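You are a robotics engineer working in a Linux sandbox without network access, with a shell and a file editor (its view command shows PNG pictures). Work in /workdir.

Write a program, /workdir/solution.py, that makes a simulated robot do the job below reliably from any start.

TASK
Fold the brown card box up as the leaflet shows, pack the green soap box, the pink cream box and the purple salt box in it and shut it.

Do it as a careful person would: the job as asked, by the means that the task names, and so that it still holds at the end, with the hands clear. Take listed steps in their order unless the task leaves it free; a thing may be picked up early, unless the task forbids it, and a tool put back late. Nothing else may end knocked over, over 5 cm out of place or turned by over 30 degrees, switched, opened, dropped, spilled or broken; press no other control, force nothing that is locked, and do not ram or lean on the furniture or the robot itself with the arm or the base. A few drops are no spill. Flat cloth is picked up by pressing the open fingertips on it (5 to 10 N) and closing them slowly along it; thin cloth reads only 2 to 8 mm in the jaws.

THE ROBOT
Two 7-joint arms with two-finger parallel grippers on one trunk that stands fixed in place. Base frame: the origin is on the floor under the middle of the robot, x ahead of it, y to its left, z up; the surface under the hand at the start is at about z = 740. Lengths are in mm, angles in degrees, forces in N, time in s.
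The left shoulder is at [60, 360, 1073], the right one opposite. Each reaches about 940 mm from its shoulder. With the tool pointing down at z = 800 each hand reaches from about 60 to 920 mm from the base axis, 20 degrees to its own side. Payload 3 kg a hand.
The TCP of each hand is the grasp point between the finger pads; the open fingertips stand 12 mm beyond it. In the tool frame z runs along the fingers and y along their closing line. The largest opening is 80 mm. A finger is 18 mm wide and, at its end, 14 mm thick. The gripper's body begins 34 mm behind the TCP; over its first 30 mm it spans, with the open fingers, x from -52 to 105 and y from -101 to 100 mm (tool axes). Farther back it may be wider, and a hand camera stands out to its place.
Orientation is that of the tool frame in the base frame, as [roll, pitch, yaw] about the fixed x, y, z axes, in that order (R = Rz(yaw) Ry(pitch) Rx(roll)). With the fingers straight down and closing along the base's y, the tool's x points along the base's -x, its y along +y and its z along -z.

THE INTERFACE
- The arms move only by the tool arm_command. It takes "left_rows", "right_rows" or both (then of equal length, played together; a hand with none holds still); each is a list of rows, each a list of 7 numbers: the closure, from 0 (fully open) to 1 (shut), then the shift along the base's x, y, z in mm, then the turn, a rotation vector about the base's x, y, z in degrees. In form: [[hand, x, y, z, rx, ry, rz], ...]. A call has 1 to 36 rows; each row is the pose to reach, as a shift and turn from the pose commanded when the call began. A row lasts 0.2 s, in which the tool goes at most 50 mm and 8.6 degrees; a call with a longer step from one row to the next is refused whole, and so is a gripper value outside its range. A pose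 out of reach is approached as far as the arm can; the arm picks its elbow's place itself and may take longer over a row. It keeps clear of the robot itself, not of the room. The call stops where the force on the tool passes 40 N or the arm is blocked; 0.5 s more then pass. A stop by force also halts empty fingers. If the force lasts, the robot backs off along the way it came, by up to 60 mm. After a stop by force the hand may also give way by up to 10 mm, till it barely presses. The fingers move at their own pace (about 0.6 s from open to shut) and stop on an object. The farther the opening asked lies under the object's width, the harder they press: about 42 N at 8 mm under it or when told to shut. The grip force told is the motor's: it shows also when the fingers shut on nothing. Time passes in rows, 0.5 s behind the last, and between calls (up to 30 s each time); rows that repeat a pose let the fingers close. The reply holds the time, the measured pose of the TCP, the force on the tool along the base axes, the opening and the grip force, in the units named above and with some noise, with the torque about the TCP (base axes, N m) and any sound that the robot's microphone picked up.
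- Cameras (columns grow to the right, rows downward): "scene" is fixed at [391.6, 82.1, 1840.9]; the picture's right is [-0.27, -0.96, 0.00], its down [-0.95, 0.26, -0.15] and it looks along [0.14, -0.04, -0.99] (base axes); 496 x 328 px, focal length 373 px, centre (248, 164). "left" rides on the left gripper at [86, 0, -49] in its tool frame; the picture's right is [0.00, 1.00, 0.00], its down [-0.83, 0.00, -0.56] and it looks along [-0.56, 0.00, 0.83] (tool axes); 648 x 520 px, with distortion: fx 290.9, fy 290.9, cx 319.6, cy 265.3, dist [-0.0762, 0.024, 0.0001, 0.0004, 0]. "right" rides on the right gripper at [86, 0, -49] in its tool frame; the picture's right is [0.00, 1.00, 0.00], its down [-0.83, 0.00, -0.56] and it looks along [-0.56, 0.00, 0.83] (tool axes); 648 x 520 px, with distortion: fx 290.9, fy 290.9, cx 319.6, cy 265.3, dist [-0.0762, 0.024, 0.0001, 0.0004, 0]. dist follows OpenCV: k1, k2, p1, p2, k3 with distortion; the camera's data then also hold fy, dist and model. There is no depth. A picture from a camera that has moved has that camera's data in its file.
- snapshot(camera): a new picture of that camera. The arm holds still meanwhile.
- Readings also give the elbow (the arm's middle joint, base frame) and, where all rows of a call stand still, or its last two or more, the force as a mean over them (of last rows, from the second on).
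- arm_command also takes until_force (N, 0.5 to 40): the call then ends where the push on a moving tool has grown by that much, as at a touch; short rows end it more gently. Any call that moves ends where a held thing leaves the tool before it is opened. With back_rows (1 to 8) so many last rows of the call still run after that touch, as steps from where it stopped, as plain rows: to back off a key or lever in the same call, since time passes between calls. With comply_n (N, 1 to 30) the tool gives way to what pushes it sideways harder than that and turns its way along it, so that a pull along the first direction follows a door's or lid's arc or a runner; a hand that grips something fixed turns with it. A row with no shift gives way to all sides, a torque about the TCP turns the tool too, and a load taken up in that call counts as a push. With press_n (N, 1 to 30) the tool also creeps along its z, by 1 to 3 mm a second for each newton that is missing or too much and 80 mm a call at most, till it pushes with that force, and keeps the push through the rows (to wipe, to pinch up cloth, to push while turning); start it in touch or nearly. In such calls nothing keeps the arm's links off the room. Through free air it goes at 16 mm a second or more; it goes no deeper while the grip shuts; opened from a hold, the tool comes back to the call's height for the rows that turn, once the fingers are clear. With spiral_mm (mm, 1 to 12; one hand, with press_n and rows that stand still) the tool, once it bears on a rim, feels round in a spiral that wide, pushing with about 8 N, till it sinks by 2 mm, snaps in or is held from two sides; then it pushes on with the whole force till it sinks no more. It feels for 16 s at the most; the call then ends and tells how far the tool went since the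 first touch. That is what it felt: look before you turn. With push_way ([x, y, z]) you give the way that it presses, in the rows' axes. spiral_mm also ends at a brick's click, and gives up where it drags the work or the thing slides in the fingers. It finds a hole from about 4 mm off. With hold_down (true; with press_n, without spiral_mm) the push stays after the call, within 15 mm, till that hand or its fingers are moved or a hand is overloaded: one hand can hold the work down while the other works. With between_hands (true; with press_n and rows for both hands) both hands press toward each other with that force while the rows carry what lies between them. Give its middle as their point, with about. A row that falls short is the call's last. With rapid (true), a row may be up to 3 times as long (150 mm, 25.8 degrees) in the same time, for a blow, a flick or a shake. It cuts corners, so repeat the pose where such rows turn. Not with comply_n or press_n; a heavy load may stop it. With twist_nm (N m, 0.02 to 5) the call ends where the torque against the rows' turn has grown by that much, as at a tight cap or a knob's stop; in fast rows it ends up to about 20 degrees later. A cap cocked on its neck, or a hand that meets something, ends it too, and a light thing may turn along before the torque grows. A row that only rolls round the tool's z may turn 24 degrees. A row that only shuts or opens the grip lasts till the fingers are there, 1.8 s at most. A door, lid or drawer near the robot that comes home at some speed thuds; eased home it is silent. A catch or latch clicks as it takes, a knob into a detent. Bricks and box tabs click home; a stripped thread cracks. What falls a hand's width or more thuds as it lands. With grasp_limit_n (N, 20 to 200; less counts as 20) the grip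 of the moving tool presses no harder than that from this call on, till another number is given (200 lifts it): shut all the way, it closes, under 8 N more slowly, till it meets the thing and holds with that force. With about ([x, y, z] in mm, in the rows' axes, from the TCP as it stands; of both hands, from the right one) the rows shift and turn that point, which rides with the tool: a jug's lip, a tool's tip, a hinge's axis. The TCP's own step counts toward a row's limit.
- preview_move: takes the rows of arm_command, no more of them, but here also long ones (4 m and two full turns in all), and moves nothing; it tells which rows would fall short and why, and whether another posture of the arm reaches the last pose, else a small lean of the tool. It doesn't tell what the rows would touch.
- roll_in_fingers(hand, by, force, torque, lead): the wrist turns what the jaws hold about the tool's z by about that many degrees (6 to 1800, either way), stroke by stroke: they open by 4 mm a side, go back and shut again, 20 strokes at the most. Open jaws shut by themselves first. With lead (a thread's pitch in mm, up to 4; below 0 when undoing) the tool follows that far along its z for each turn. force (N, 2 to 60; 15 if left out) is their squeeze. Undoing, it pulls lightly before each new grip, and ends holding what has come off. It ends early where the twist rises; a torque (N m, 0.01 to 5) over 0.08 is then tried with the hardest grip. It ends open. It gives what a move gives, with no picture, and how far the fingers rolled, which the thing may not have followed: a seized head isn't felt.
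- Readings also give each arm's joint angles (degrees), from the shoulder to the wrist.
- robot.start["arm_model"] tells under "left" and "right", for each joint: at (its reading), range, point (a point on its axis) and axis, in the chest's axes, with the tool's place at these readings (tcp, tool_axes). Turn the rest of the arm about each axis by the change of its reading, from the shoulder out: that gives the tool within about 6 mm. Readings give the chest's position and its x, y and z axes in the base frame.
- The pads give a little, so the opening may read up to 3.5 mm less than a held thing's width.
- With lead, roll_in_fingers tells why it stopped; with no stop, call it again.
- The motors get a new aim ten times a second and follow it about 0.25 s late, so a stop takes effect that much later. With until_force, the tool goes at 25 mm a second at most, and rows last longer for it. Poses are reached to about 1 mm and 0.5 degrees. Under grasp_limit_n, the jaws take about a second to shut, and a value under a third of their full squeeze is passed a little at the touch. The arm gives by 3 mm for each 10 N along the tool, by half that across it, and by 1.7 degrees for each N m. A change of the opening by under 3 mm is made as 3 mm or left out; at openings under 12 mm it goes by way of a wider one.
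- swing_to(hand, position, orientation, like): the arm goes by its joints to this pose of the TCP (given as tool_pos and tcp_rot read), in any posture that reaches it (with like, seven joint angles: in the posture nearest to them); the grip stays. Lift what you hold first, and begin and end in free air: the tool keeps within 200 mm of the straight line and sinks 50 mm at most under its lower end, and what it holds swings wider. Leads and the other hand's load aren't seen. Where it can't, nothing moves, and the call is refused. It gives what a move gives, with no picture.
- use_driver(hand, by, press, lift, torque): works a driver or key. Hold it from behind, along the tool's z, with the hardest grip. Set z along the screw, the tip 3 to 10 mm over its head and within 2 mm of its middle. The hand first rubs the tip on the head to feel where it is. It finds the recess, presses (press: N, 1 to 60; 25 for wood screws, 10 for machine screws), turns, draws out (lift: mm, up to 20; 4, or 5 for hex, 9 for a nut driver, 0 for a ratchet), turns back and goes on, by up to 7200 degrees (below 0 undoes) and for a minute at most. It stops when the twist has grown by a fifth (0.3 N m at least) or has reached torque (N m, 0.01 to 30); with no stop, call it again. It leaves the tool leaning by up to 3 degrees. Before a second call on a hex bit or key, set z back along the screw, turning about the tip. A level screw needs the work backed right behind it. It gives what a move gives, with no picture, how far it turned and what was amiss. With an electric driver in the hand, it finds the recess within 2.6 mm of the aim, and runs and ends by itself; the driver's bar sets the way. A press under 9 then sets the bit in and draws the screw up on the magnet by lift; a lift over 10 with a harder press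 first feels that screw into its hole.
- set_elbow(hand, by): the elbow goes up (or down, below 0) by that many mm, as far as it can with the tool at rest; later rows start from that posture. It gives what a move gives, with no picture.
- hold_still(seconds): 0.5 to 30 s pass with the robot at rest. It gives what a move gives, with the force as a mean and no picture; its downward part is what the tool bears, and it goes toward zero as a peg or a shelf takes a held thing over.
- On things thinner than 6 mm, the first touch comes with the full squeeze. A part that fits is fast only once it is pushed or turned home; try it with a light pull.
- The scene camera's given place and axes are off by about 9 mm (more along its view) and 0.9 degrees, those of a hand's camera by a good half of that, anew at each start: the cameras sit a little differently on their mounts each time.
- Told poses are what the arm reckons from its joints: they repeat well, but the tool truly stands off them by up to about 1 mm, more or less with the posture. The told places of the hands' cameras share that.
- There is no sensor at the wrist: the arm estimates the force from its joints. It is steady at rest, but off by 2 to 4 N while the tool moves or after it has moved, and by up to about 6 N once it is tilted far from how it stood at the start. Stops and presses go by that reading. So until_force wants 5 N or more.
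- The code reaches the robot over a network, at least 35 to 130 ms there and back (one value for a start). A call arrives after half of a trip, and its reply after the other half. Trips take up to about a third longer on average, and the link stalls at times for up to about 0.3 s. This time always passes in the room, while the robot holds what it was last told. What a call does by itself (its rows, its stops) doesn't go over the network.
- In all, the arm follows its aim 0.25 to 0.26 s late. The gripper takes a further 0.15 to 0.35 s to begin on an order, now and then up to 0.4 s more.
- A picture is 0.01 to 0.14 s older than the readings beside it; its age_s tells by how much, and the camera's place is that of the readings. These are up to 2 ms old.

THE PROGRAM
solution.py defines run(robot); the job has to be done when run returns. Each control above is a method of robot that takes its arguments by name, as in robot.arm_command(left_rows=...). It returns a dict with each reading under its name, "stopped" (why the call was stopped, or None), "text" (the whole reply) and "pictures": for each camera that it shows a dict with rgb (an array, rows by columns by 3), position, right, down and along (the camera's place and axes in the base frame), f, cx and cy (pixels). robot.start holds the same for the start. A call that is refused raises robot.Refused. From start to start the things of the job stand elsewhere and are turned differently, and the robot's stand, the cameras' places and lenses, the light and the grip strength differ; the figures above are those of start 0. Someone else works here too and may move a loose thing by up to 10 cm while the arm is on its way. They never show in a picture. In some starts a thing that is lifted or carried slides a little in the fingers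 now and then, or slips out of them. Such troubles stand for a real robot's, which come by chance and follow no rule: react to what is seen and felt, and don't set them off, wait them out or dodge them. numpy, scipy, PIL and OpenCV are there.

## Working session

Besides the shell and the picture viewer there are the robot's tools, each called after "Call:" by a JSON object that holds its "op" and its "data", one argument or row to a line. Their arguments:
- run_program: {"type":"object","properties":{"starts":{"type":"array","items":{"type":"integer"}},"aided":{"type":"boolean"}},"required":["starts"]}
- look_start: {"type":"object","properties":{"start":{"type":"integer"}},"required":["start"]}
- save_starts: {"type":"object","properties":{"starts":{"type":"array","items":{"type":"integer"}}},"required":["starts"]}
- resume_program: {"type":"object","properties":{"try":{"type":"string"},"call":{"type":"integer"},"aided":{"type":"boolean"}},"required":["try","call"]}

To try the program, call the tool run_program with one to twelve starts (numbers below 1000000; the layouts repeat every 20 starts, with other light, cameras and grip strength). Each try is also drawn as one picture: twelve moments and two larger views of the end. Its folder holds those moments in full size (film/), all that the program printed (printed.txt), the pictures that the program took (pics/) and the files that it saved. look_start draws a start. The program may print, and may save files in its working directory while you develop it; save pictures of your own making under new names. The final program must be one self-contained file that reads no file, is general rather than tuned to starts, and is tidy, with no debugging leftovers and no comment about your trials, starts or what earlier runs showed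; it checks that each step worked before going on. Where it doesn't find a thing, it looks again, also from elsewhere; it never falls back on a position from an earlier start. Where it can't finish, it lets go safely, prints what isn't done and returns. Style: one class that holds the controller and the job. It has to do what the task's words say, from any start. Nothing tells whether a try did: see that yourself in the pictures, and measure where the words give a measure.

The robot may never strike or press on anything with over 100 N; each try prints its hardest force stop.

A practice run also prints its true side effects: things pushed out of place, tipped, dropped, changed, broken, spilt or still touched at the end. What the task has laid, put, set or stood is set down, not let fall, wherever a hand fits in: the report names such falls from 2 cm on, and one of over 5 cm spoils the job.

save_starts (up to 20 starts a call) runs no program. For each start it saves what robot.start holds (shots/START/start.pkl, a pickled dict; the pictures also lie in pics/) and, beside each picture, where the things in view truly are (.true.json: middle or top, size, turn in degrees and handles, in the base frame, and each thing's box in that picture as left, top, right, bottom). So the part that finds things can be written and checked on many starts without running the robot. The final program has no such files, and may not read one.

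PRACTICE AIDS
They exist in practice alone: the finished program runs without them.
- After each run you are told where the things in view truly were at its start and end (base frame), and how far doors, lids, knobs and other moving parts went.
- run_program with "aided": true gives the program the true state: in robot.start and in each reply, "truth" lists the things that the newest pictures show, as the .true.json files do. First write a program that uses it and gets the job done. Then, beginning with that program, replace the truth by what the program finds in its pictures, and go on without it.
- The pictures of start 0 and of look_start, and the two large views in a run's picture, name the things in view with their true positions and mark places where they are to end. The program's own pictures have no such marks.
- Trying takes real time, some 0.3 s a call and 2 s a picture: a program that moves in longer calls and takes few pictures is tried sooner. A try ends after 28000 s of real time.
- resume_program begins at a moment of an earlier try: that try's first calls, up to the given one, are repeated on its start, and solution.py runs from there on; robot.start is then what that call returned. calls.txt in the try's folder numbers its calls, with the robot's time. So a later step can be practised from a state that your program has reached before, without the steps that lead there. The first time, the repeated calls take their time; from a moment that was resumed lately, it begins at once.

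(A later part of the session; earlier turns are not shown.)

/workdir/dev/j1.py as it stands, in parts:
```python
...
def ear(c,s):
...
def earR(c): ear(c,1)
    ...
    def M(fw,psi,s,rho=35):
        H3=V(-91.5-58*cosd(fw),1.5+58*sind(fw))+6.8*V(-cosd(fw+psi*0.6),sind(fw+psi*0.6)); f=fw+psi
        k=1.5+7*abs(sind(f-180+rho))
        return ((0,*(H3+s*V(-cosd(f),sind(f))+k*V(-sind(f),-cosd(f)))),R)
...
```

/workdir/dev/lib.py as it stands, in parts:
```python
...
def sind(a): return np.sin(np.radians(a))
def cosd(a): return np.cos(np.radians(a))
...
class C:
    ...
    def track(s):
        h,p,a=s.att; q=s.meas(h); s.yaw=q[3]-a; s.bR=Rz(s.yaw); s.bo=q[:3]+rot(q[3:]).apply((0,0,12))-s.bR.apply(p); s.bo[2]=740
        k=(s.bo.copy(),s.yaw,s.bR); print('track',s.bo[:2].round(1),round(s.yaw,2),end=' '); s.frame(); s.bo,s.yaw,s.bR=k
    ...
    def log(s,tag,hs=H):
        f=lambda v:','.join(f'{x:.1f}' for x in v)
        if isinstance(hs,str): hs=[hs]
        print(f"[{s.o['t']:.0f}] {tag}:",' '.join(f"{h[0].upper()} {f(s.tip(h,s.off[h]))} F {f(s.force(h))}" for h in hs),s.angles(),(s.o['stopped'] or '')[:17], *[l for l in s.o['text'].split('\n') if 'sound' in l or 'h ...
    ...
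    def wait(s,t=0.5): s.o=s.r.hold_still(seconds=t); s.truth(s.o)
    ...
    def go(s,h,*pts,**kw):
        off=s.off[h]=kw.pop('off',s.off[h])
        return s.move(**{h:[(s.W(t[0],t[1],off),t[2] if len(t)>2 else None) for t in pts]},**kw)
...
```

```bash
cd /workdir && cat dev/lib.py && cat dev/j1.py && cat dev/build.py
```

```text
import numpy as np, json, time
from scipy.spatial.transform import Rotation as Rot
H=('left','right')
def V(*a): return np.array(a,float)
def sind(a): return np.sin(np.radians(a))
def cosd(a): return np.cos(np.radians(a))
def Rz(a): return Rot.from_euler('z',a,degrees=True)
def rot(a): return Rot.from_euler('xyz',[a[2]+180,a[1],a[0]],degrees=True)   # a = heading, tilt, roll
SHORT={'left side':'LS','right side':'RS','left front ear':'LFE','right front ear':'RFE','left back ear':'LBE','right back ear':'RBE','front wall':'FW','wall top':'WT','inner wall':'IW','back wall':'BW','lid':'LID','left lid wing':'LW','right lid wing':'RW','lid flap':'FL'}
class Count:
    def __init__(s,r): s._r=r; s.n=0; s.start=r.start
    def __getattr__(s,k):
        def f(**a):
            s.n+=1; return getattr(s._r,k)(**a)
        return f
class C:
    def __init__(s,robot):
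        s.r=Count(robot); s.o=robot.start; s.T={}; s.off={h:(0,0,12) for h in H}
        s.q={'left':V(0,0,0,105,0,0),'right':V(0,0,0,255,0,0)};s.g={}
        for h in H: s.sync(h); s.g[h]=min(1,max(0,round(1-s.o[h+'_finger_gap']/80,2)))
        s.truth(s.o); s.bo=V(0,0,0); s.yaw=0; s.bR=Rz(0)
    def truth(s,o):
        s.fresh=set()
        for t in o.get('truth') or []: s.T[t['name']]=t; s.fresh.add(t['name'])
    def frame(s,x=None,y=None,yaw=None):
        if x is None:
            b=s.T['brown card box']; A=[(0,0)]; B=[b['centre'][:2]]
            for k,q in {'left side':(-86.5,0),'right side':(86.5,0),'front wall':(0,-91.5),'back wall':(0,91.5)}.items():
                if 'brown card box '+k in s.fresh: A.append(q); B.append(s.T['brown card box '+k]['pivot'][:2])
            A=V(*A)@[1,1j]; B=V(*B)@[1,1j]
            z=((B-B.mean())*np.conj(A-A.mean())).sum()+8000*np.exp(1j*np.radians(b['yaw'])); z/=abs(z); o=B.mean()-z*A.mean()
            x,y,yaw=o.real,o.imag,np.degrees(np.angle(z)); print('frame',round(x,1),round(y,1),round(yaw,2))
        s.bo=V(x,y,740); s.yaw=yaw; s.bR=Rz(yaw)
    def attach(s,h):
        q=s.meas(h); s.att=(h,s.tip(h),q[3]-s.yaw)
    def track(s):
        h,p,a=s.att; q=s.meas(h); s.yaw=q[3]-a; s.bR=Rz(s.yaw); s.bo=q[:3]+rot(q[3:]).apply((0,0,12))-s.bR.apply(p); s.bo[2]=740
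        k=(s.bo.copy(),s.yaw,s.bR); print('track',s.bo[:2].round(1),round(s.yaw,2),end=' '); s.frame(); s.bo,s.yaw,s.bR=k
    def meas(s,h):
        r,p,y=s.o[h+'_tcp_rot']; y+=360*round((s.q[h][3]-y)/360)
        return V(*s.o[h+'_tool_pos'],y,p,r%360-180)
    def sync(s,h): s.q[h]=s.meas(h)
    def W(s,p,a,off=(0,0,12)):
        a=V(*a,0,0)[:3]+[s.yaw,0,0]
        return V(*(s.bo+s.bR.apply(p)-rot(a).apply(off)),*a)
    def tip(s,h,off=(0,0,12)):
        q=s.meas(h); return s.bR.inv().apply(q[:3]+rot(q[3:]).apply(off)-s.bo)
    def force(s,h): return s.bR.inv().apply(s.o[h+'_ft_force'])
    def ang(s,k):
        return s.T['brown card box '+{v:n for n,v in SHORT.items()}[k]]['now']
    def angles(s):
        seen=s.__dict__.setdefault('seen',{}); a=''
        for k,v in SHORT.items():
            if 'brown card box '+k in s.fresh:
                n=s.T['brown card box '+k]['now']
                if abs(n-seen.get(v,0))>1.4: a+=f' {v}={n:.0f}'; seen[v]=n
        b=s.T.get('brown card box')
        return a+(f" box={b['centre'][0]:.0f},{b['centre'][1]:.0f},{b['centre'][2]:.0f} y{b['yaw']:.0f} t{b['tilt']}" if 'brown card box' in s.fresh else '')
    def log(s,tag,hs=H):
        f=lambda v:','.join(f'{x:.1f}' for x in v)
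        if isinstance(hs,str): hs=[hs]
        print(f"[{s.o['t']:.0f}] {tag}:",' '.join(f"{h[0].upper()} {f(s.tip(h,s.off[h]))} F {f(s.force(h))}" for h in hs),s.angles(),(s.o['stopped'] or '')[:17], *[l for l in s.o['text'].split('\n') if 'sound' in l or 'heard' in l or 'short' in l])
    def snap(s,cam):
        o=s.r.snapshot(camera=cam); s.truth(o); return o['pictures'][cam]
    def wait(s,t=0.5): s.o=s.r.hold_still(seconds=t); s.truth(s.o)
    def move(s,left=None,right=None,step=40,turn=7,**kw):
        "each: list of q or (q,g) world waypoints"
        ways={h:[t if isinstance(t,tuple) else (t,None) for t in w] for h,w in (('left',left),('right',right)) if w is not None}
        n=max(len(w) for w in ways.values()); rows={h:[] for h in ways}
        cur={h:(s.q[h],s.g[h]) for h in ways}
        for i in range(n):
            seg={}
            for h,w in ways.items():
                q,g=w[min(i,len(w)-1)]; seg[h]=(q-cur[h][0],cur[h][1] if g is None else g)
            m=max(int(max(np.linalg.norm(d[:3])/step,np.linalg.norm(d[3:])/turn)-1e-6)+1 for d,g in seg.values())
            for h,(d,g) in seg.items():
                rows[h]+=[(cur[h][0]+d*k/m,g) for k in range(1,m+1)]; cur[h]=rows[h][-1]
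        N=len(next(iter(rows.values()))); i=0
        while i<N:
            j=i+1
            while j<N and j-i<36 and all(np.abs(rows[h][j][0]-s.q[h])[3:].sum()<150 for h in ways): j+=1
            a={h+'_rows':[[float(g),*map(float,(q-s.q[h])[:3]),*map(float,(rot(q[3:])*rot(s.q[h][3:]).inv()).as_rotvec(degrees=True))] for q,g in rows[h][i:j]] for h in ways}
            s.o=s.r.arm_command(**a,**kw); s.truth(s.o)
            for h in ways: s.q[h],s.g[h]=rows[h][j-1]
            short='out of reach' in s.o['text']
            if s.o['stopped'] or short:
                for h in ways: s.sync(h)
                if short or 'as much as was asked' not in s.o['stopped']:
                    s.log('!!'); print(s.o['text'].split('\n')[-1]); raise SystemExit
                break
            i=j
        return s.o
    def go(s,h,*pts,**kw):
        off=s.off[h]=kw.pop('off',s.off[h])
        return s.move(**{h:[(s.W(t[0],t[1],off),t[2] if len(t)>2 else None) for t in pts]},**kw)
    def rel(s,h,d,**kw):
        return s.move(**{h:[s.q[h]+V(*s.bR.apply(d),0,0,0)]},**kw)
def run(robot):
    import pickle
    c=C(robot); marks={}
    if RESUME:
        st=pickle.loads(bytes.fromhex(RESUME[1])); c.r.n=st.pop('n'); c.__dict__.update(st); c.truth(robot.start)
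    on=not RESUME
    try:
        for f in STEPS+[None]:
            name=f.__name__ if f else 'end'
            if RESUME and name==RESUME[0]: on=True
            if not on: continue
            marks[name]=pickle.loads(pickle.dumps({**{k:v for k,v in c.__dict__.items() if k!='r'},'n':c.r.n}))
            marks[name]['o']={k:v for k,v in c.o.items() if k not in('pictures','truth')}
            pickle.dump(marks,open('marks.pkl','wb'))
            print(f'--- {name} (call {c.r.n})')
            if f: f(c)
    except SystemExit: pass
HL=(180,-8,0)
def hold(c):
    c.snap('scene'); c.frame()
    c.move(left=[(c.W((0,85,120),HL),0),c.W((0,85,12),HL)],right=[(c.W((-110,-160,200),(270,0,0)),0),c.W((-110,-72,60),(270,0,0))])
    c.go('left',((0,85,-2),HL),step=3,until_force=6); c.log('touch')
    c.rel('left',(0,0,-8),step=4); c.log('press')
    c.snap('right'); c.frame()
def cmd(c,h):
    return c.bR.inv().apply(c.q[h][:3]+rot(c.q[h][3:]).apply(c.off[h])-c.bo), tuple(c.q[h][3:]-[c.yaw,0,0])
def settle(c,h,o,p,R,bias):
    "folder h down to the table at p, holder o pressing again"
    c.go(h,((*p,20),R),((*p,4),R))
    c.go(h,((*p,-3),R),step=1.5,until_force=5); c.log('table',h)
    w={h:[c.q[h]+V(0,0,0.4,0,0,0)]}
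    if c.o['stopped']:
        c.sync(o); f=c.force(o)[2]; d=(24-f)/2.6
        w[o]=[c.q[o]+V(*c.bR.apply(V(-0.25*d,0,-d)+bias),0,0,0)]
    c.move(**w,step=4); c.log('up')
    return cmd(c,h)[0][2]
def side(c,s,pre=7):
    if s<0: c.attach('left')
    c.track()
    R=(270,0,s*1.5); off=(0,s*14,12); Y=-72; x=(86.5)
    c.go('right',((s*150,Y,85),R,1),off=off)
    z=settle(c,'right','left',(s*148,Y),R,V(s,0,0)); r=58.5-pre; c.track()
    arc=lambda t:((s*(x+r*cosd(t)),Y,z+58*sind(t)-0.1*t),R)
    c.go('right',((s*145,Y,z),R),((s*(x+r),Y,z-(1.0 if s>0 else -0.5)),R),arc(0.1),*[arc(t) for t in (3,8,15,25,35,45,55)],step=10); c.log('lift'); c.track()
    R2=(270,10,0)
    def arc(t):
        if t<=90: return ((s*(x+54*cosd(t)+1.5*sind(t)),Y,58.5*sind(t)-11),R2)
        return ((s*(x+48.5*cosd(t)+1.5*sind(t)),Y,1.5+48.5*sind(t)-1.5*cosd(t)),R2)
    c.go('right',((s*150,Y,38),R),((s*150,Y,4),R2),((s*139,Y,5),R2),*[arc(t) for t in (22,30,40,50,62,75,90,105,120,135)],((s*45,Y,24),R2),step=20); c.log('over')
    c.wait(5); c.log('held')
    c.go('right',*[arc(t) for t in (135,120,105,90)],((s*108,Y,50),R2),((s*108,Y,85),R2)); c.log('back')
def sideL(c): side(c,-1)
def sideR(c): side(c,1)
def ear(c,s):
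    c.track()
    R=(270,12,-20*s); g=1-40/80; z=26
    c.go('right',((s*106,-143,95),R,g),((s*106,-143,z),R),off=(0,s*34,12),step=25); c.log('down')
    c.go('right',*[((s*(88-46*sind(b)),-97-46*cosd(b),z),R) for b in (0,10,20)]); c.log('in')
    c.go('right',*[((s*(88-46*sind(b)),-97-46*cosd(b),z),R) for b in (35,50,65,85)]); c.log('in')
    R=(270,20,-8*s)
    c.go('right',((s*45,-85,z+2),R),((s*47,-53,z+8),R),step=20); c.log('along')
    R=(270,20,0)
    c.go('right',*[((s*85,-53,z+6),R,1-14/80)]*3,off=(0,0,12)); c.log('squeeze')
    c.go('right',*[((s*80,-53,z+6),R,g)]*3,((s*80,-75,z+10),R),((s*80,-85,90),R),step=25); c.log('out')
def earR(c): ear(c,1)
def earL(c): ear(c,-1); c.snap('right'); c.snap('scene'); c.log('ears')
STEPS=[hold,sideL,sideR,earR,earL]
def front1(c):
    c.track()
    R=(180,0,1.5); off=(0,14,12)
    c.go('right',((-50,-200,110),(270,0,0),1),((0,-217,100),R),off=off)
    z=settle(c,'right','left',(0,-216.5),R,V(0,-1,0)); r=122-6; c.track()
    arc=lambda t:((0,-91.5-r*cosd(t),z+r*sind(t)),R)
    c.go('right',((0,-213.5,z),R),((0,-209,z),R),*[arc(t) for t in (2,5,10,17,25)],step=15); c.log('lift')
    c.go('right',*[arc(t) for t in (33,42,52,62)],step=15); c.log('lift')
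    c.go('right',((0,-185,110),R),((0,-220,70),R),((0,-220,7),R),step=25); c.log('off')
def front2(c):
    c.track(); g=0.5
    c.go('right',((0,-209,8),(180,0,0)),((0,-205,24),(180,0,0)),((0,-198,40),(180,0,-3)),((0,-187,55),(180,0,-8)),step=20); c.log('curl')
    c.go('right',((0,-161,77),(180,0,-15),g),((0,-137,85),(180,0,-25)),off=(0,34,12),step=10); c.log('curl')
    R=(180,0,-30)
    c.go('right',((0,-115,78),R),((0,-97,69),R),step=15); c.log('push')
    c.go('right',((0,-92,69),R),step=15); c.log('push')
    c.wait(2); c.log('held')
def roll(c):
    c.track(); g=42; R=(180,0,-35)
    def M(fw,psi,s,rho=35):
        H3=V(-91.5-58*cosd(fw),1.5+58*sind(fw))+6.8*V(-cosd(fw+psi*0.6),sind(fw+psi*0.6)); f=fw+psi
        k=1.5+7*abs(sind(f-180+rho))
        return ((0,*(H3+s*V(-cosd(f),sind(f))+k*V(-sind(f),-cosd(f)))),R)
    c.go('right',((0,-115,72),(180,0,-30)),((0,-138,98),R,1-g/80),step=15)
    c.go('right',M(66,12,41),M(73,22,41),M(78,35,40),off=(0,g/2+7,12),step=12); c.log('roll')
    c.go('right',M(81,50,39),M(83,62,38),((0,-54,80),R),step=12); c.log('roll')
    c.go('right',((0,-54,66),R),step=6); c.log('roll')
    c.sync('left'); c.go('left',((0,85,12),HL),((0,200,120),HL)); c.log('away')
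def tuck(c):
    c.snap('left')
    def Q(psi,s,rho):
        H3=V(-91.5,59.5)+6.8*V(sind(psi*0.55),cosd(psi*0.55)); q=H3+s*V(sind(psi),cosd(psi))+1.5*V(-cosd(psi),sind(psi))
        g=(q[0]+93.5)/cosd(rho); m=q-g/2*V(cosd(rho),sind(rho))
        return ((0,*m),(180,0,-rho),1-g/80)
    c.go('right',Q(105,27,30),Q(115,28,22),off=(0,0,12),step=8); c.log('tuck','right')
    c.go('right',Q(125,29,15),Q(135,29,8),Q(145,30,0),step=8); c.log('tuck','right')
    c.go('right',Q(155,30,0),Q(165,30,0),*[((0,-88,29),(180,0,0),1-6/80)]*4); c.log('shut','right'); print(c.o['right_finger_gap'],c.o['right_grip_force'])
    c.snap('left'); c.snap('right')
STEPS+=[front1,front2,roll,tuck]
"build.py job.py [run mark [step]] : solution.py from lib + job, resuming at a run's mark"
import sys,glob,pickle
res='None'
if len(sys.argv)>2:
    run=sorted(glob.glob(f'/workdir/runs/{sys.argv[2]}*'))[-1]
    st=pickle.load(open(glob.glob(run+'/**/marks.pkl',recursive=True)[0],'rb'))[sys.argv[3]]
    res=repr((sys.argv[-1],pickle.dumps(st).hex())); print('resume',run.split('/')[-1],st['n'])
open('/workdir/solution.py','w').write(open('/workdir/dev/lib.py').read()+open(sys.argv[1]).read()+f'\nRESUME={res}\n')
```

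```bash
cd /workdir; ls runs | tail -5; cat runs/026_start8/printed.txt | tail -80
```

```text
022_start8
023_start8
024_start8
025_start8
026_start8
--- sideL (call 5)
track [519.  142.4] 1.11 frame 519.0 142.4 1.11
[11] table: R -148.2,-72.5,-2.4 F 0.0,0.4,0.2  box=519,142,741 y1 t0 
[12] up: L -0.0,84.1,4.3 F -5.4,0.2,22.3 R -148.6,-72.6,-2.2 F 0.0,0.5,0.1  box=519,142,741 y1 t0 
track [519.1 142.2] 1.11 frame 519.4 142.4 0.97
[14] lift: L 3.5,85.1,4.1 F 3.4,1.1,18.1 R -120.3,-74.0,39.4 F -9.7,-4.7,2.7  LS=46 box=524,143,741 y2 t0 
track [523.9 143.1] 1.91 frame 524.2 143.2 1.94
[18] over: L -0.0,84.3,4.1 F 4.1,0.9,17.8 R -48.5,-72.4,29.0 F -9.3,-4.2,12.1  LS=143 LFE=-14 LBE=-14 box=524,143,741 y2 t0 
[24] held: L -0.0,84.3,4.1 F 3.9,0.9,17.8 R -46.9,-72.5,27.6 F -5.8,-1.5,8.2  LS=147 LFE=-28 LBE=-28 box=524,143,741 y2 t0 
[26] back: L -0.1,84.3,4.1 F 4.1,0.8,16.9 R -109.1,-72.9,85.1 F 0.6,0.9,-0.6  LS=85 LFE=-12 LBE=-12 box=524,143,741 y2 t0 
--- sideR (call 13)
track [524.  143.1] 1.91 frame 524.4 143.2 2.08
[30] table: R 147.3,-72.9,0.4 F 0.3,-0.1,0.1  box=524,143,741 y2 t0 stopped in row 5 
[31] up: L -0.2,84.3,4.0 F -4.0,2.3,22.4 R 147.8,-72.8,0.8 F 0.4,-0.0,0.3  box=524,143,741 y2 t0 
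track [523.8 143.1] 1.81 frame 524.2 143.2 1.94
[34] lift: L -0.7,83.5,4.0 F -5.8,0.5,23.1 R 120.1,-74.2,45.1 F 8.3,-1.8,2.0  RS=50 box=522,142,741 y1 t0 
track [522.4 142.3] 1.21 frame 522.4 142.4 0.97
[38] over: L -0.0,84.3,4.0 F -5.0,-0.2,22.1 R 49.3,-72.1,31.1 F 8.5,0.8,10.6  RS=140 RFE=-9 RBE=-10 box=522,142,741 y1 t0 
[43] held: L -0.0,84.3,4.0 F -5.1,0.1,22.7 R 47.7,-72.0,29.2 F 6.4,0.4,8.0  RS=144 RFE=-22 RBE=-22 box=522,142,741 y1 t0 
[45] back: L 0.1,84.3,4.0 F -4.8,-0.3,22.0 R 107.7,-71.8,84.3 F 0.3,0.9,0.4  RS=83 RFE=-8 RBE=-8 box=522,142,741 y1 t0 
--- earR (call 21)
track [522.6 142.3] 1.21 frame 522.4 142.4 0.97
[47] down: L -0.0,84.3,4.0 F -5.1,-0.4,22.8 R 106.2,-143.0,26.2 F 0.4,1.9,2.0  box=522,142,741 y1 t0 
[48] in: L -0.0,84.3,4.0 F -5.0,-0.2,22.8 R 72.1,-140.3,25.7 F 0.3,0.6,0.6  RS=87 RFE=21 box=522,142,741 y1 t0 
[49] in: L -0.0,84.3,4.0 F -4.6,-0.6,22.6 R 42.5,-101.2,26.1 F -0.3,-0.1,1.4  RS=85 RFE=86 box=522,142,741 y1 t0 
[51] along: L 0.1,84.3,4.0 F -4.4,-0.6,22.5 R 47.1,-53.1,33.5 F -0.8,0.8,0.8  RS=77 RFE=146 box=523,142,741 y1 t0 
[52] squeeze: L 0.2,84.3,4.0 F -4.5,-0.2,22.4 R 85.2,-52.9,31.9 F 0.6,1.3,0.2  RS=84 RFE=167 box=523,142,741 y1 t0 
[54] out: L 0.2,84.3,4.0 F -3.5,-0.2,21.1 R 80.3,-85.0,90.2 F 0.9,0.4,0.7  RS=78 RFE=88 box=523,142,741 y1 t0 
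--- earL (call 27)
track [523.2 142.3] 1.41 frame 522.6 142.4 0.97
[58] down: L -0.0,84.3,4.1 F -4.2,-0.5,22.3 R -106.2,-142.8,26.5 F 0.2,-0.0,-0.7  box=523,142,741 y1 t0 
[59] in: L 0.1,84.3,4.1 F -4.1,-0.6,22.0 R -72.6,-139.9,25.6 F -0.3,0.4,-2.3  LS=87 LFE=23 box=523,142,741 y1 t0 
[60] in: L 0.1,84.3,4.1 F -3.8,-0.8,22.2 R -42.3,-101.7,26.1 F 0.2,-0.8,-1.3  LFE=85 box=523,142,741 y1 t0 
[62] along: L 0.2,84.3,4.1 F -3.3,-1.5,21.7 R -46.8,-53.1,34.0 F 1.6,1.1,0.8  LS=78 LFE=144 box=523,142,741 y1 t0 
[63] squeeze: L 0.2,84.2,4.1 F -3.4,-0.6,21.6 R -84.9,-52.5,32.2 F -0.7,-0.6,-0.3  LS=88 LFE=169 box=523,142,741 y1 t0 
[65] out: L 0.3,84.2,4.1 F -3.2,-0.4,21.3 R -80.0,-84.8,89.7 F -0.1,1.0,0.1  LS=79 LFE=88 box=523,142,741 y1 t0 
[65] ears: L 0.3,84.2,4.1 F -3.2,-0.4,21.3 R -80.0,-84.8,89.7 F -0.1,1.0,0.1  box=523,142,741 y1 t0 
--- front1 (call 35)
track [523.8 142.2] 1.51 frame 523.2 142.4 1.1
[72] table: R -0.4,-216.0,0.4 F -0.5,1.1,-0.2  box=523,142,741 y1 t0 stopped in row 5 
[73] up: L -0.2,84.4,4.0 F -3.3,5.8,22.6 R 0.2,-215.7,0.7 F -0.5,0.9,-0.4  box=523,142,741 y1 t0 
track [523.7 142.3] 1.51 frame 523.2 142.4 1.1
[75] lift: L -0.0,84.2,4.0 F -2.6,5.4,21.6 R 0.6,-198.8,49.4 F 0.2,-4.2,0.4  FW=13 WT=12 IW=11 box=523,142,741 y1 t0 
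[78] lift: L -0.0,84.2,4.0 F -2.6,5.4,21.7 R 0.6,-147.8,103.9 F -0.2,-2.3,3.0  FW=47 WT=14 IW=13 box=523,142,741 y1 t0 
[80] off: L -0.0,84.2,4.0 F -3.1,3.1,23.4 R 0.3,-220.2,6.6 F 0.5,0.6,1.1  FW=16 WT=-1 IW=-1 box=523,142,741 y1 t0 
--- front2 (call 42)
track [523.9 142.2] 1.61 frame 523.2 142.2 1.23
[81] curl: L 0.1,84.5,4.0 F -2.8,5.7,21.9 R 0.6,-188.3,55.8 F -1.9,-5.2,3.0  FW=31 WT=4 IW=3 box=524,142,741 y1 t0 
[83] curl: L 0.2,84.4,4.0 F -1.8,2.5,21.1 R 0.7,-137.9,85.8 F 0.1,-1.0,0.7  FW=55 WT=10 IW=10 box=524,142,741 y1 t0 
[84] push: L 0.2,84.3,4.0 F -2.7,2.9,22.3 R 0.4,-97.9,69.5 F -0.5,-1.3,1.6  FW=85 WT=3 IW=2 box=524,142,741 y1 t0 
[85] push: L 0.3,84.1,3.9 F -2.4,2.9,22.0 R 0.9,-92.7,69.1 F 0.5,-0.5,2.1  LFE=90 RFE=90 FW=90 box=524,142,741 y1 t0 
[87] held: L 0.3,84.1,3.9 F -2.5,3.3,21.9 R 0.9,-92.7,69.0 F 0.6,-0.3,1.6  box=524,142,741 y1 t0 
--- roll (call 47)
track [524.5 142. ] 1.71 frame 523.8 142.4 1.35
[90] roll: L -0.1,84.2,3.9 F -2.5,2.7,22.3 R 0.3,-92.5,103.4 F 0.7,-0.1,0.0  WT=4 IW=4 box=524,142,741 y1 t0 
[92] roll: L -0.1,84.2,3.9 F -2.2,3.0,21.6 R 1.1,-55.2,81.0 F 1.6,-1.6,3.5  LFE=115 RFE=113 FW=94 WT=43 IW=13 box=524,142,741 y1 t0 
[94] roll: L -0.1,84.2,3.9 F -1.8,2.9,21.6 R 1.1,-52.5,72.3 F 0.6,4.2,16.1  LS=80 RS=80 LFE=113 WT=56 IW=19 box=524,142,741 y1 t0 
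[96] away: L -2.3,198.8,112.2 F 1.7,-1.4,0.5 R 1.0,-52.3,71.5 F 0.9,3.4,15.1  box=524,142,741 y1 t0 
--- tuck (call 52)
[97] tuck: R 1.5,-74.8,57.6 F -7.6,-2.1,27.6  WT=48 IW=37 box=524,142,741 y1 t0 
[98] !!: L -2.0,199.2,112.5 F 1.7,-0.8,0.8 R 3.3,-72.8,62.1 F 1.8,-1.0,5.0  LS=82 RS=82 LFE=106 RFE=106 FW=92 box=525,146,741 y2 t0 stopped in row 3 
stopped in row 3 (right hand): the force on the tool passed its limit at 47 N (the readings are from after the stop); the commanded pose is now the measured one
```

```bash
cd /workdir && ls runs/026_start8 runs/026_start8/pics runs/026_start8/film; ls view tools dev; ls start0/pics
```

```text
runs/026_start8:
calls.txt
film
film.png
marks.pkl
pics
printed.txt
solution.py

runs/026_start8/film:
00_0s.png
01_11s.png
02_18s.png
03_29s.png
04_34s.png
05_49s.png
06_58s.png
07_65s.png
08_70s.png
09_83s.png
10_89s.png
11_98s.png

runs/026_start8/pics:
006_right.json
006_right.png
044_right.json
044_right.png
045_scene.json
045_scene.png
068_left.json
068_left.png
dev:
build.py
build.sh
e1.py
e2.py
e3.py
e4.py
e5.py
j1.py
lib.py

tools:
clear.py
geo.py
layouts.py
rectall.py
sheet.py
survey.py

view:
a.png
l006.png
l008.png
l010.png
l013.png
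scenes0.png
scenes1.png
000_left.json
000_left.png
000_right.json
000_right.png
000_scene.json
000_scene.png
```

View /workdir/start0/pics/000_scene.png

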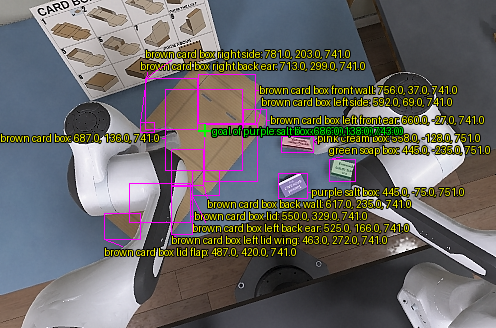

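View /workdir/view/l010.png

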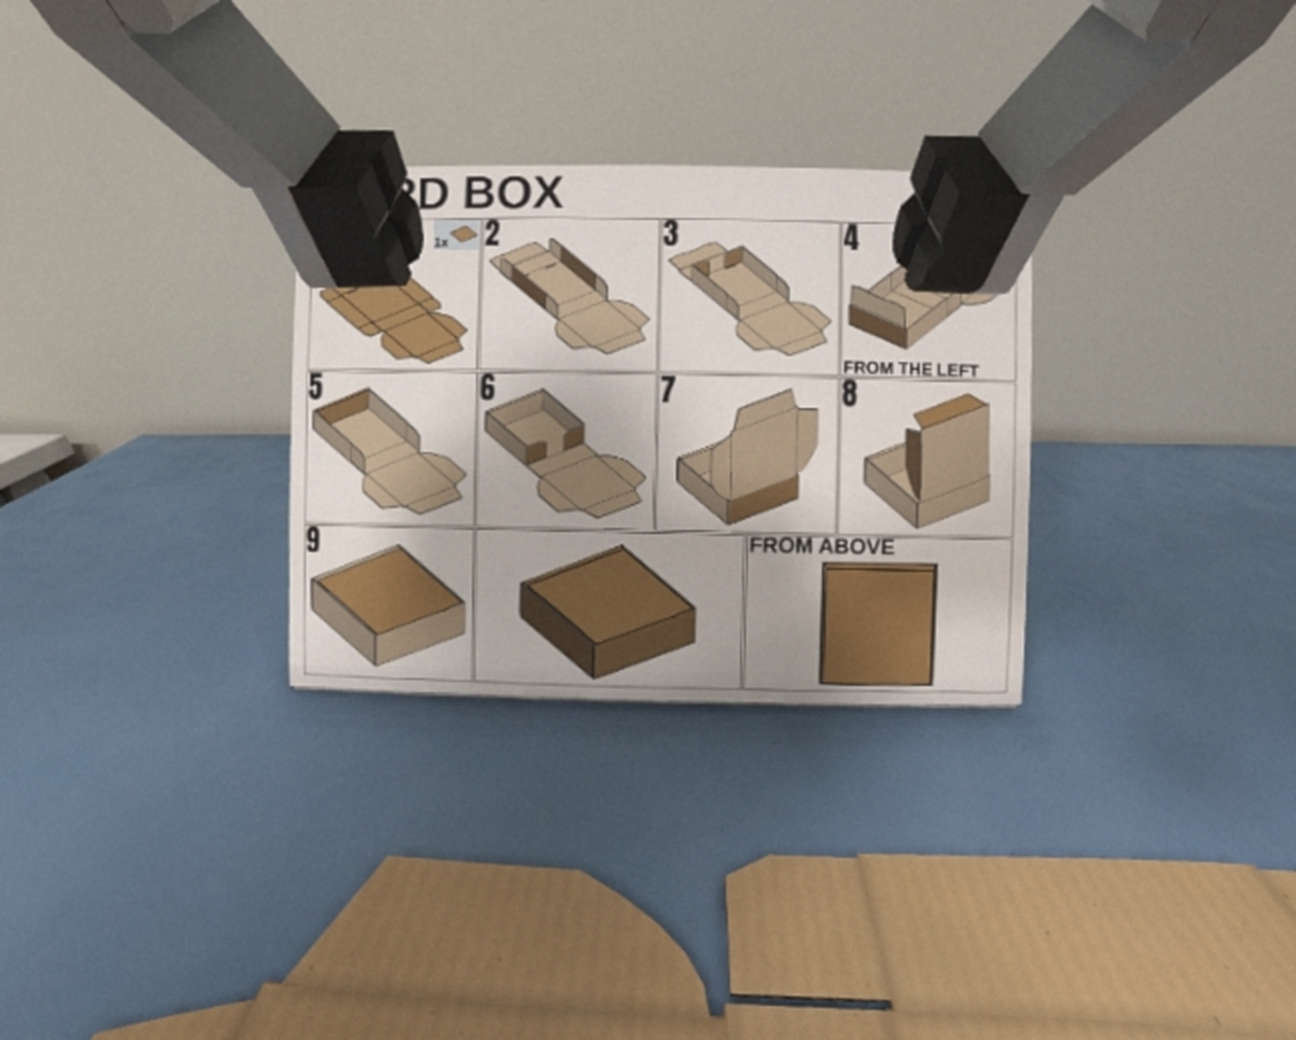

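View /workdir/runs/026_start8/film.png

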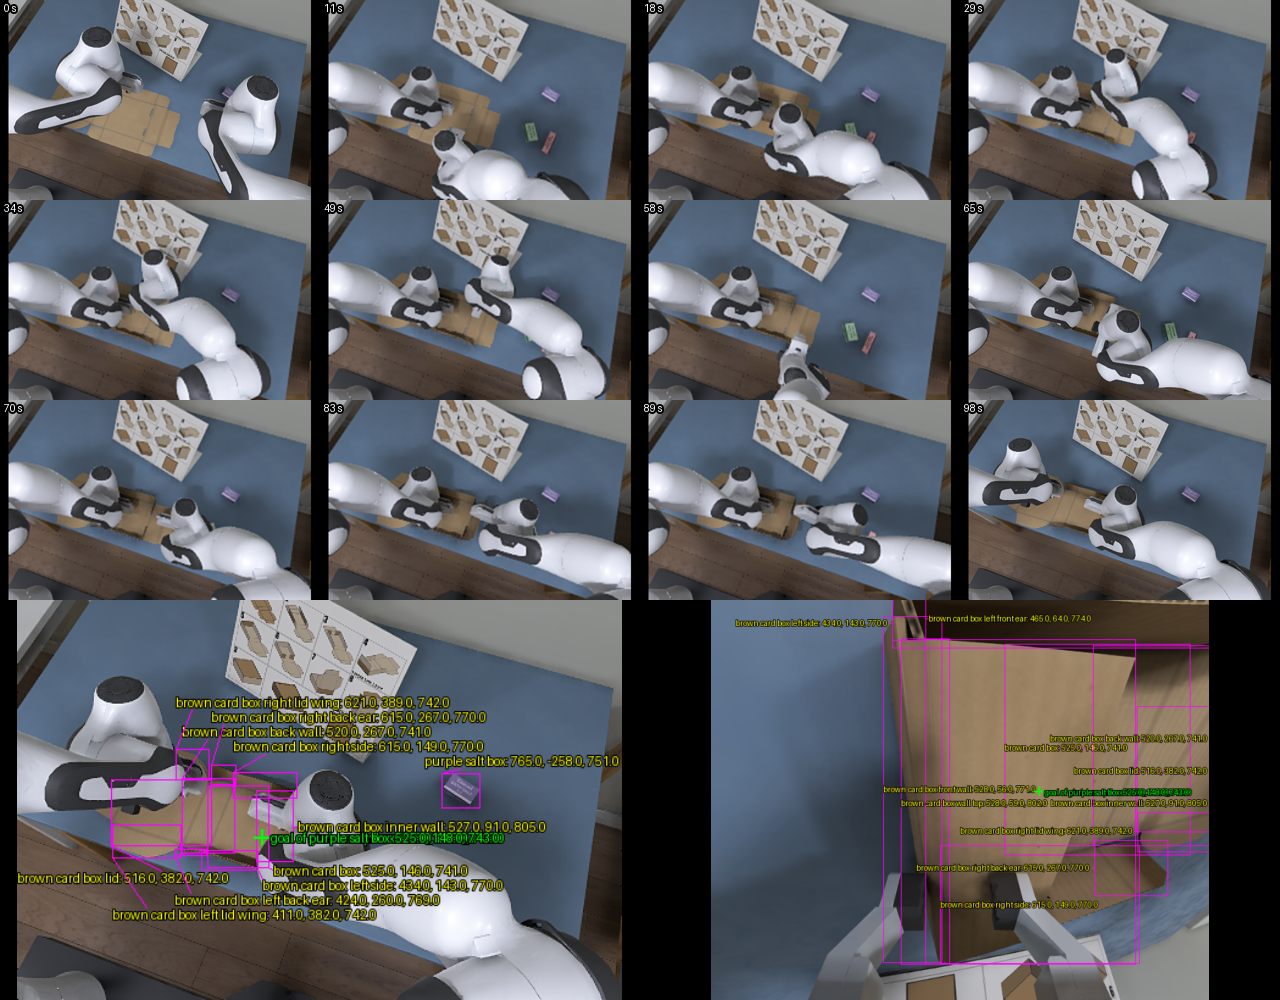

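```bash
cd /workdir && python3 - <<'E'
s=open('dev/j1.py').read()
a=s.index('def ear(c,s):'); b=s.index('def earR(c)')
s=s[:a]+'''def ear(c,s):
    c.track()
    R=(270,12,-20*s); g=1-30/80; z=26
    c.go('right',((s*108,-143,95),R,g),((s*108,-143,z),R),off=(0,s*29,12),step=25)
    c.go('right',*[((s*(88-46*sind(b)),-97-46*cosd(b),z),R) for b in (0,10,20,35,50,65,80)]); c.log('in','right')
    R=(270,20,0)
    c.go('right',((s*98,-99,z+2),R),((s*98,-89,z+3),R),((s*89,-84,z+4),R),((s*88,-50,z+5),R),off=(0,-s*15,12),step=20); c.log('along','right')
    c.wait(1.5)
    c.go('right',((s*88.5,-88,z+4),R),((s*93,-104,z+8),R),((s*98,-115,90),R),step=25); c.log('out','right')
'''+s[b:]
s=s.replace("((s*45,Y,24),R2),step=20)","((s*45,Y,17),R2),step=20)")
s=s.replace("c.go('right',M(81,50,39),M(83,62,38),((0,-54,80),R),step=12); c.log('roll')\n    c.go('right',((0,-54,66),R),step=6); c.log('roll')","c.go('right',M(78,50,39),step=12); c.log('roll')\n    c.go('right',M(79,62,38),((0,-60,80),R),step=12); c.log('roll')\n    c.go('right',((0,-59,66),R),step=6); c.log('roll')")
open('dev/j1.py','w').write(s)
s=open('dev/lib.py').read()
s=s.replace("if abs(n-seen.get(v,0))>1.4","if abs(n-seen.get(v,0))>0.9")
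s=s.replace("""return a+(f" box={b['centre'][0]:.0f},{b['centre'][1]:.0f},{b['centre'][2]:.0f} y{b['yaw']:.0f} t{b['tilt']}" if 'brown card box' in s.fresh else '')""","""k=f" box={b['centre'][0]:.0f},{b['centre'][1]:.0f},{b['centre'][2]:.0f} y{b['yaw']:.0f} t{b['tilt']}"
        if k!=seen.get('box'): a+=k; seen['box']=k
        return a""")
open('dev/lib.py','w').write(s)
E
python3 dev/build.py dev/j1.py 018 liftL sideL
```

```text
resume 018_start8 5
```

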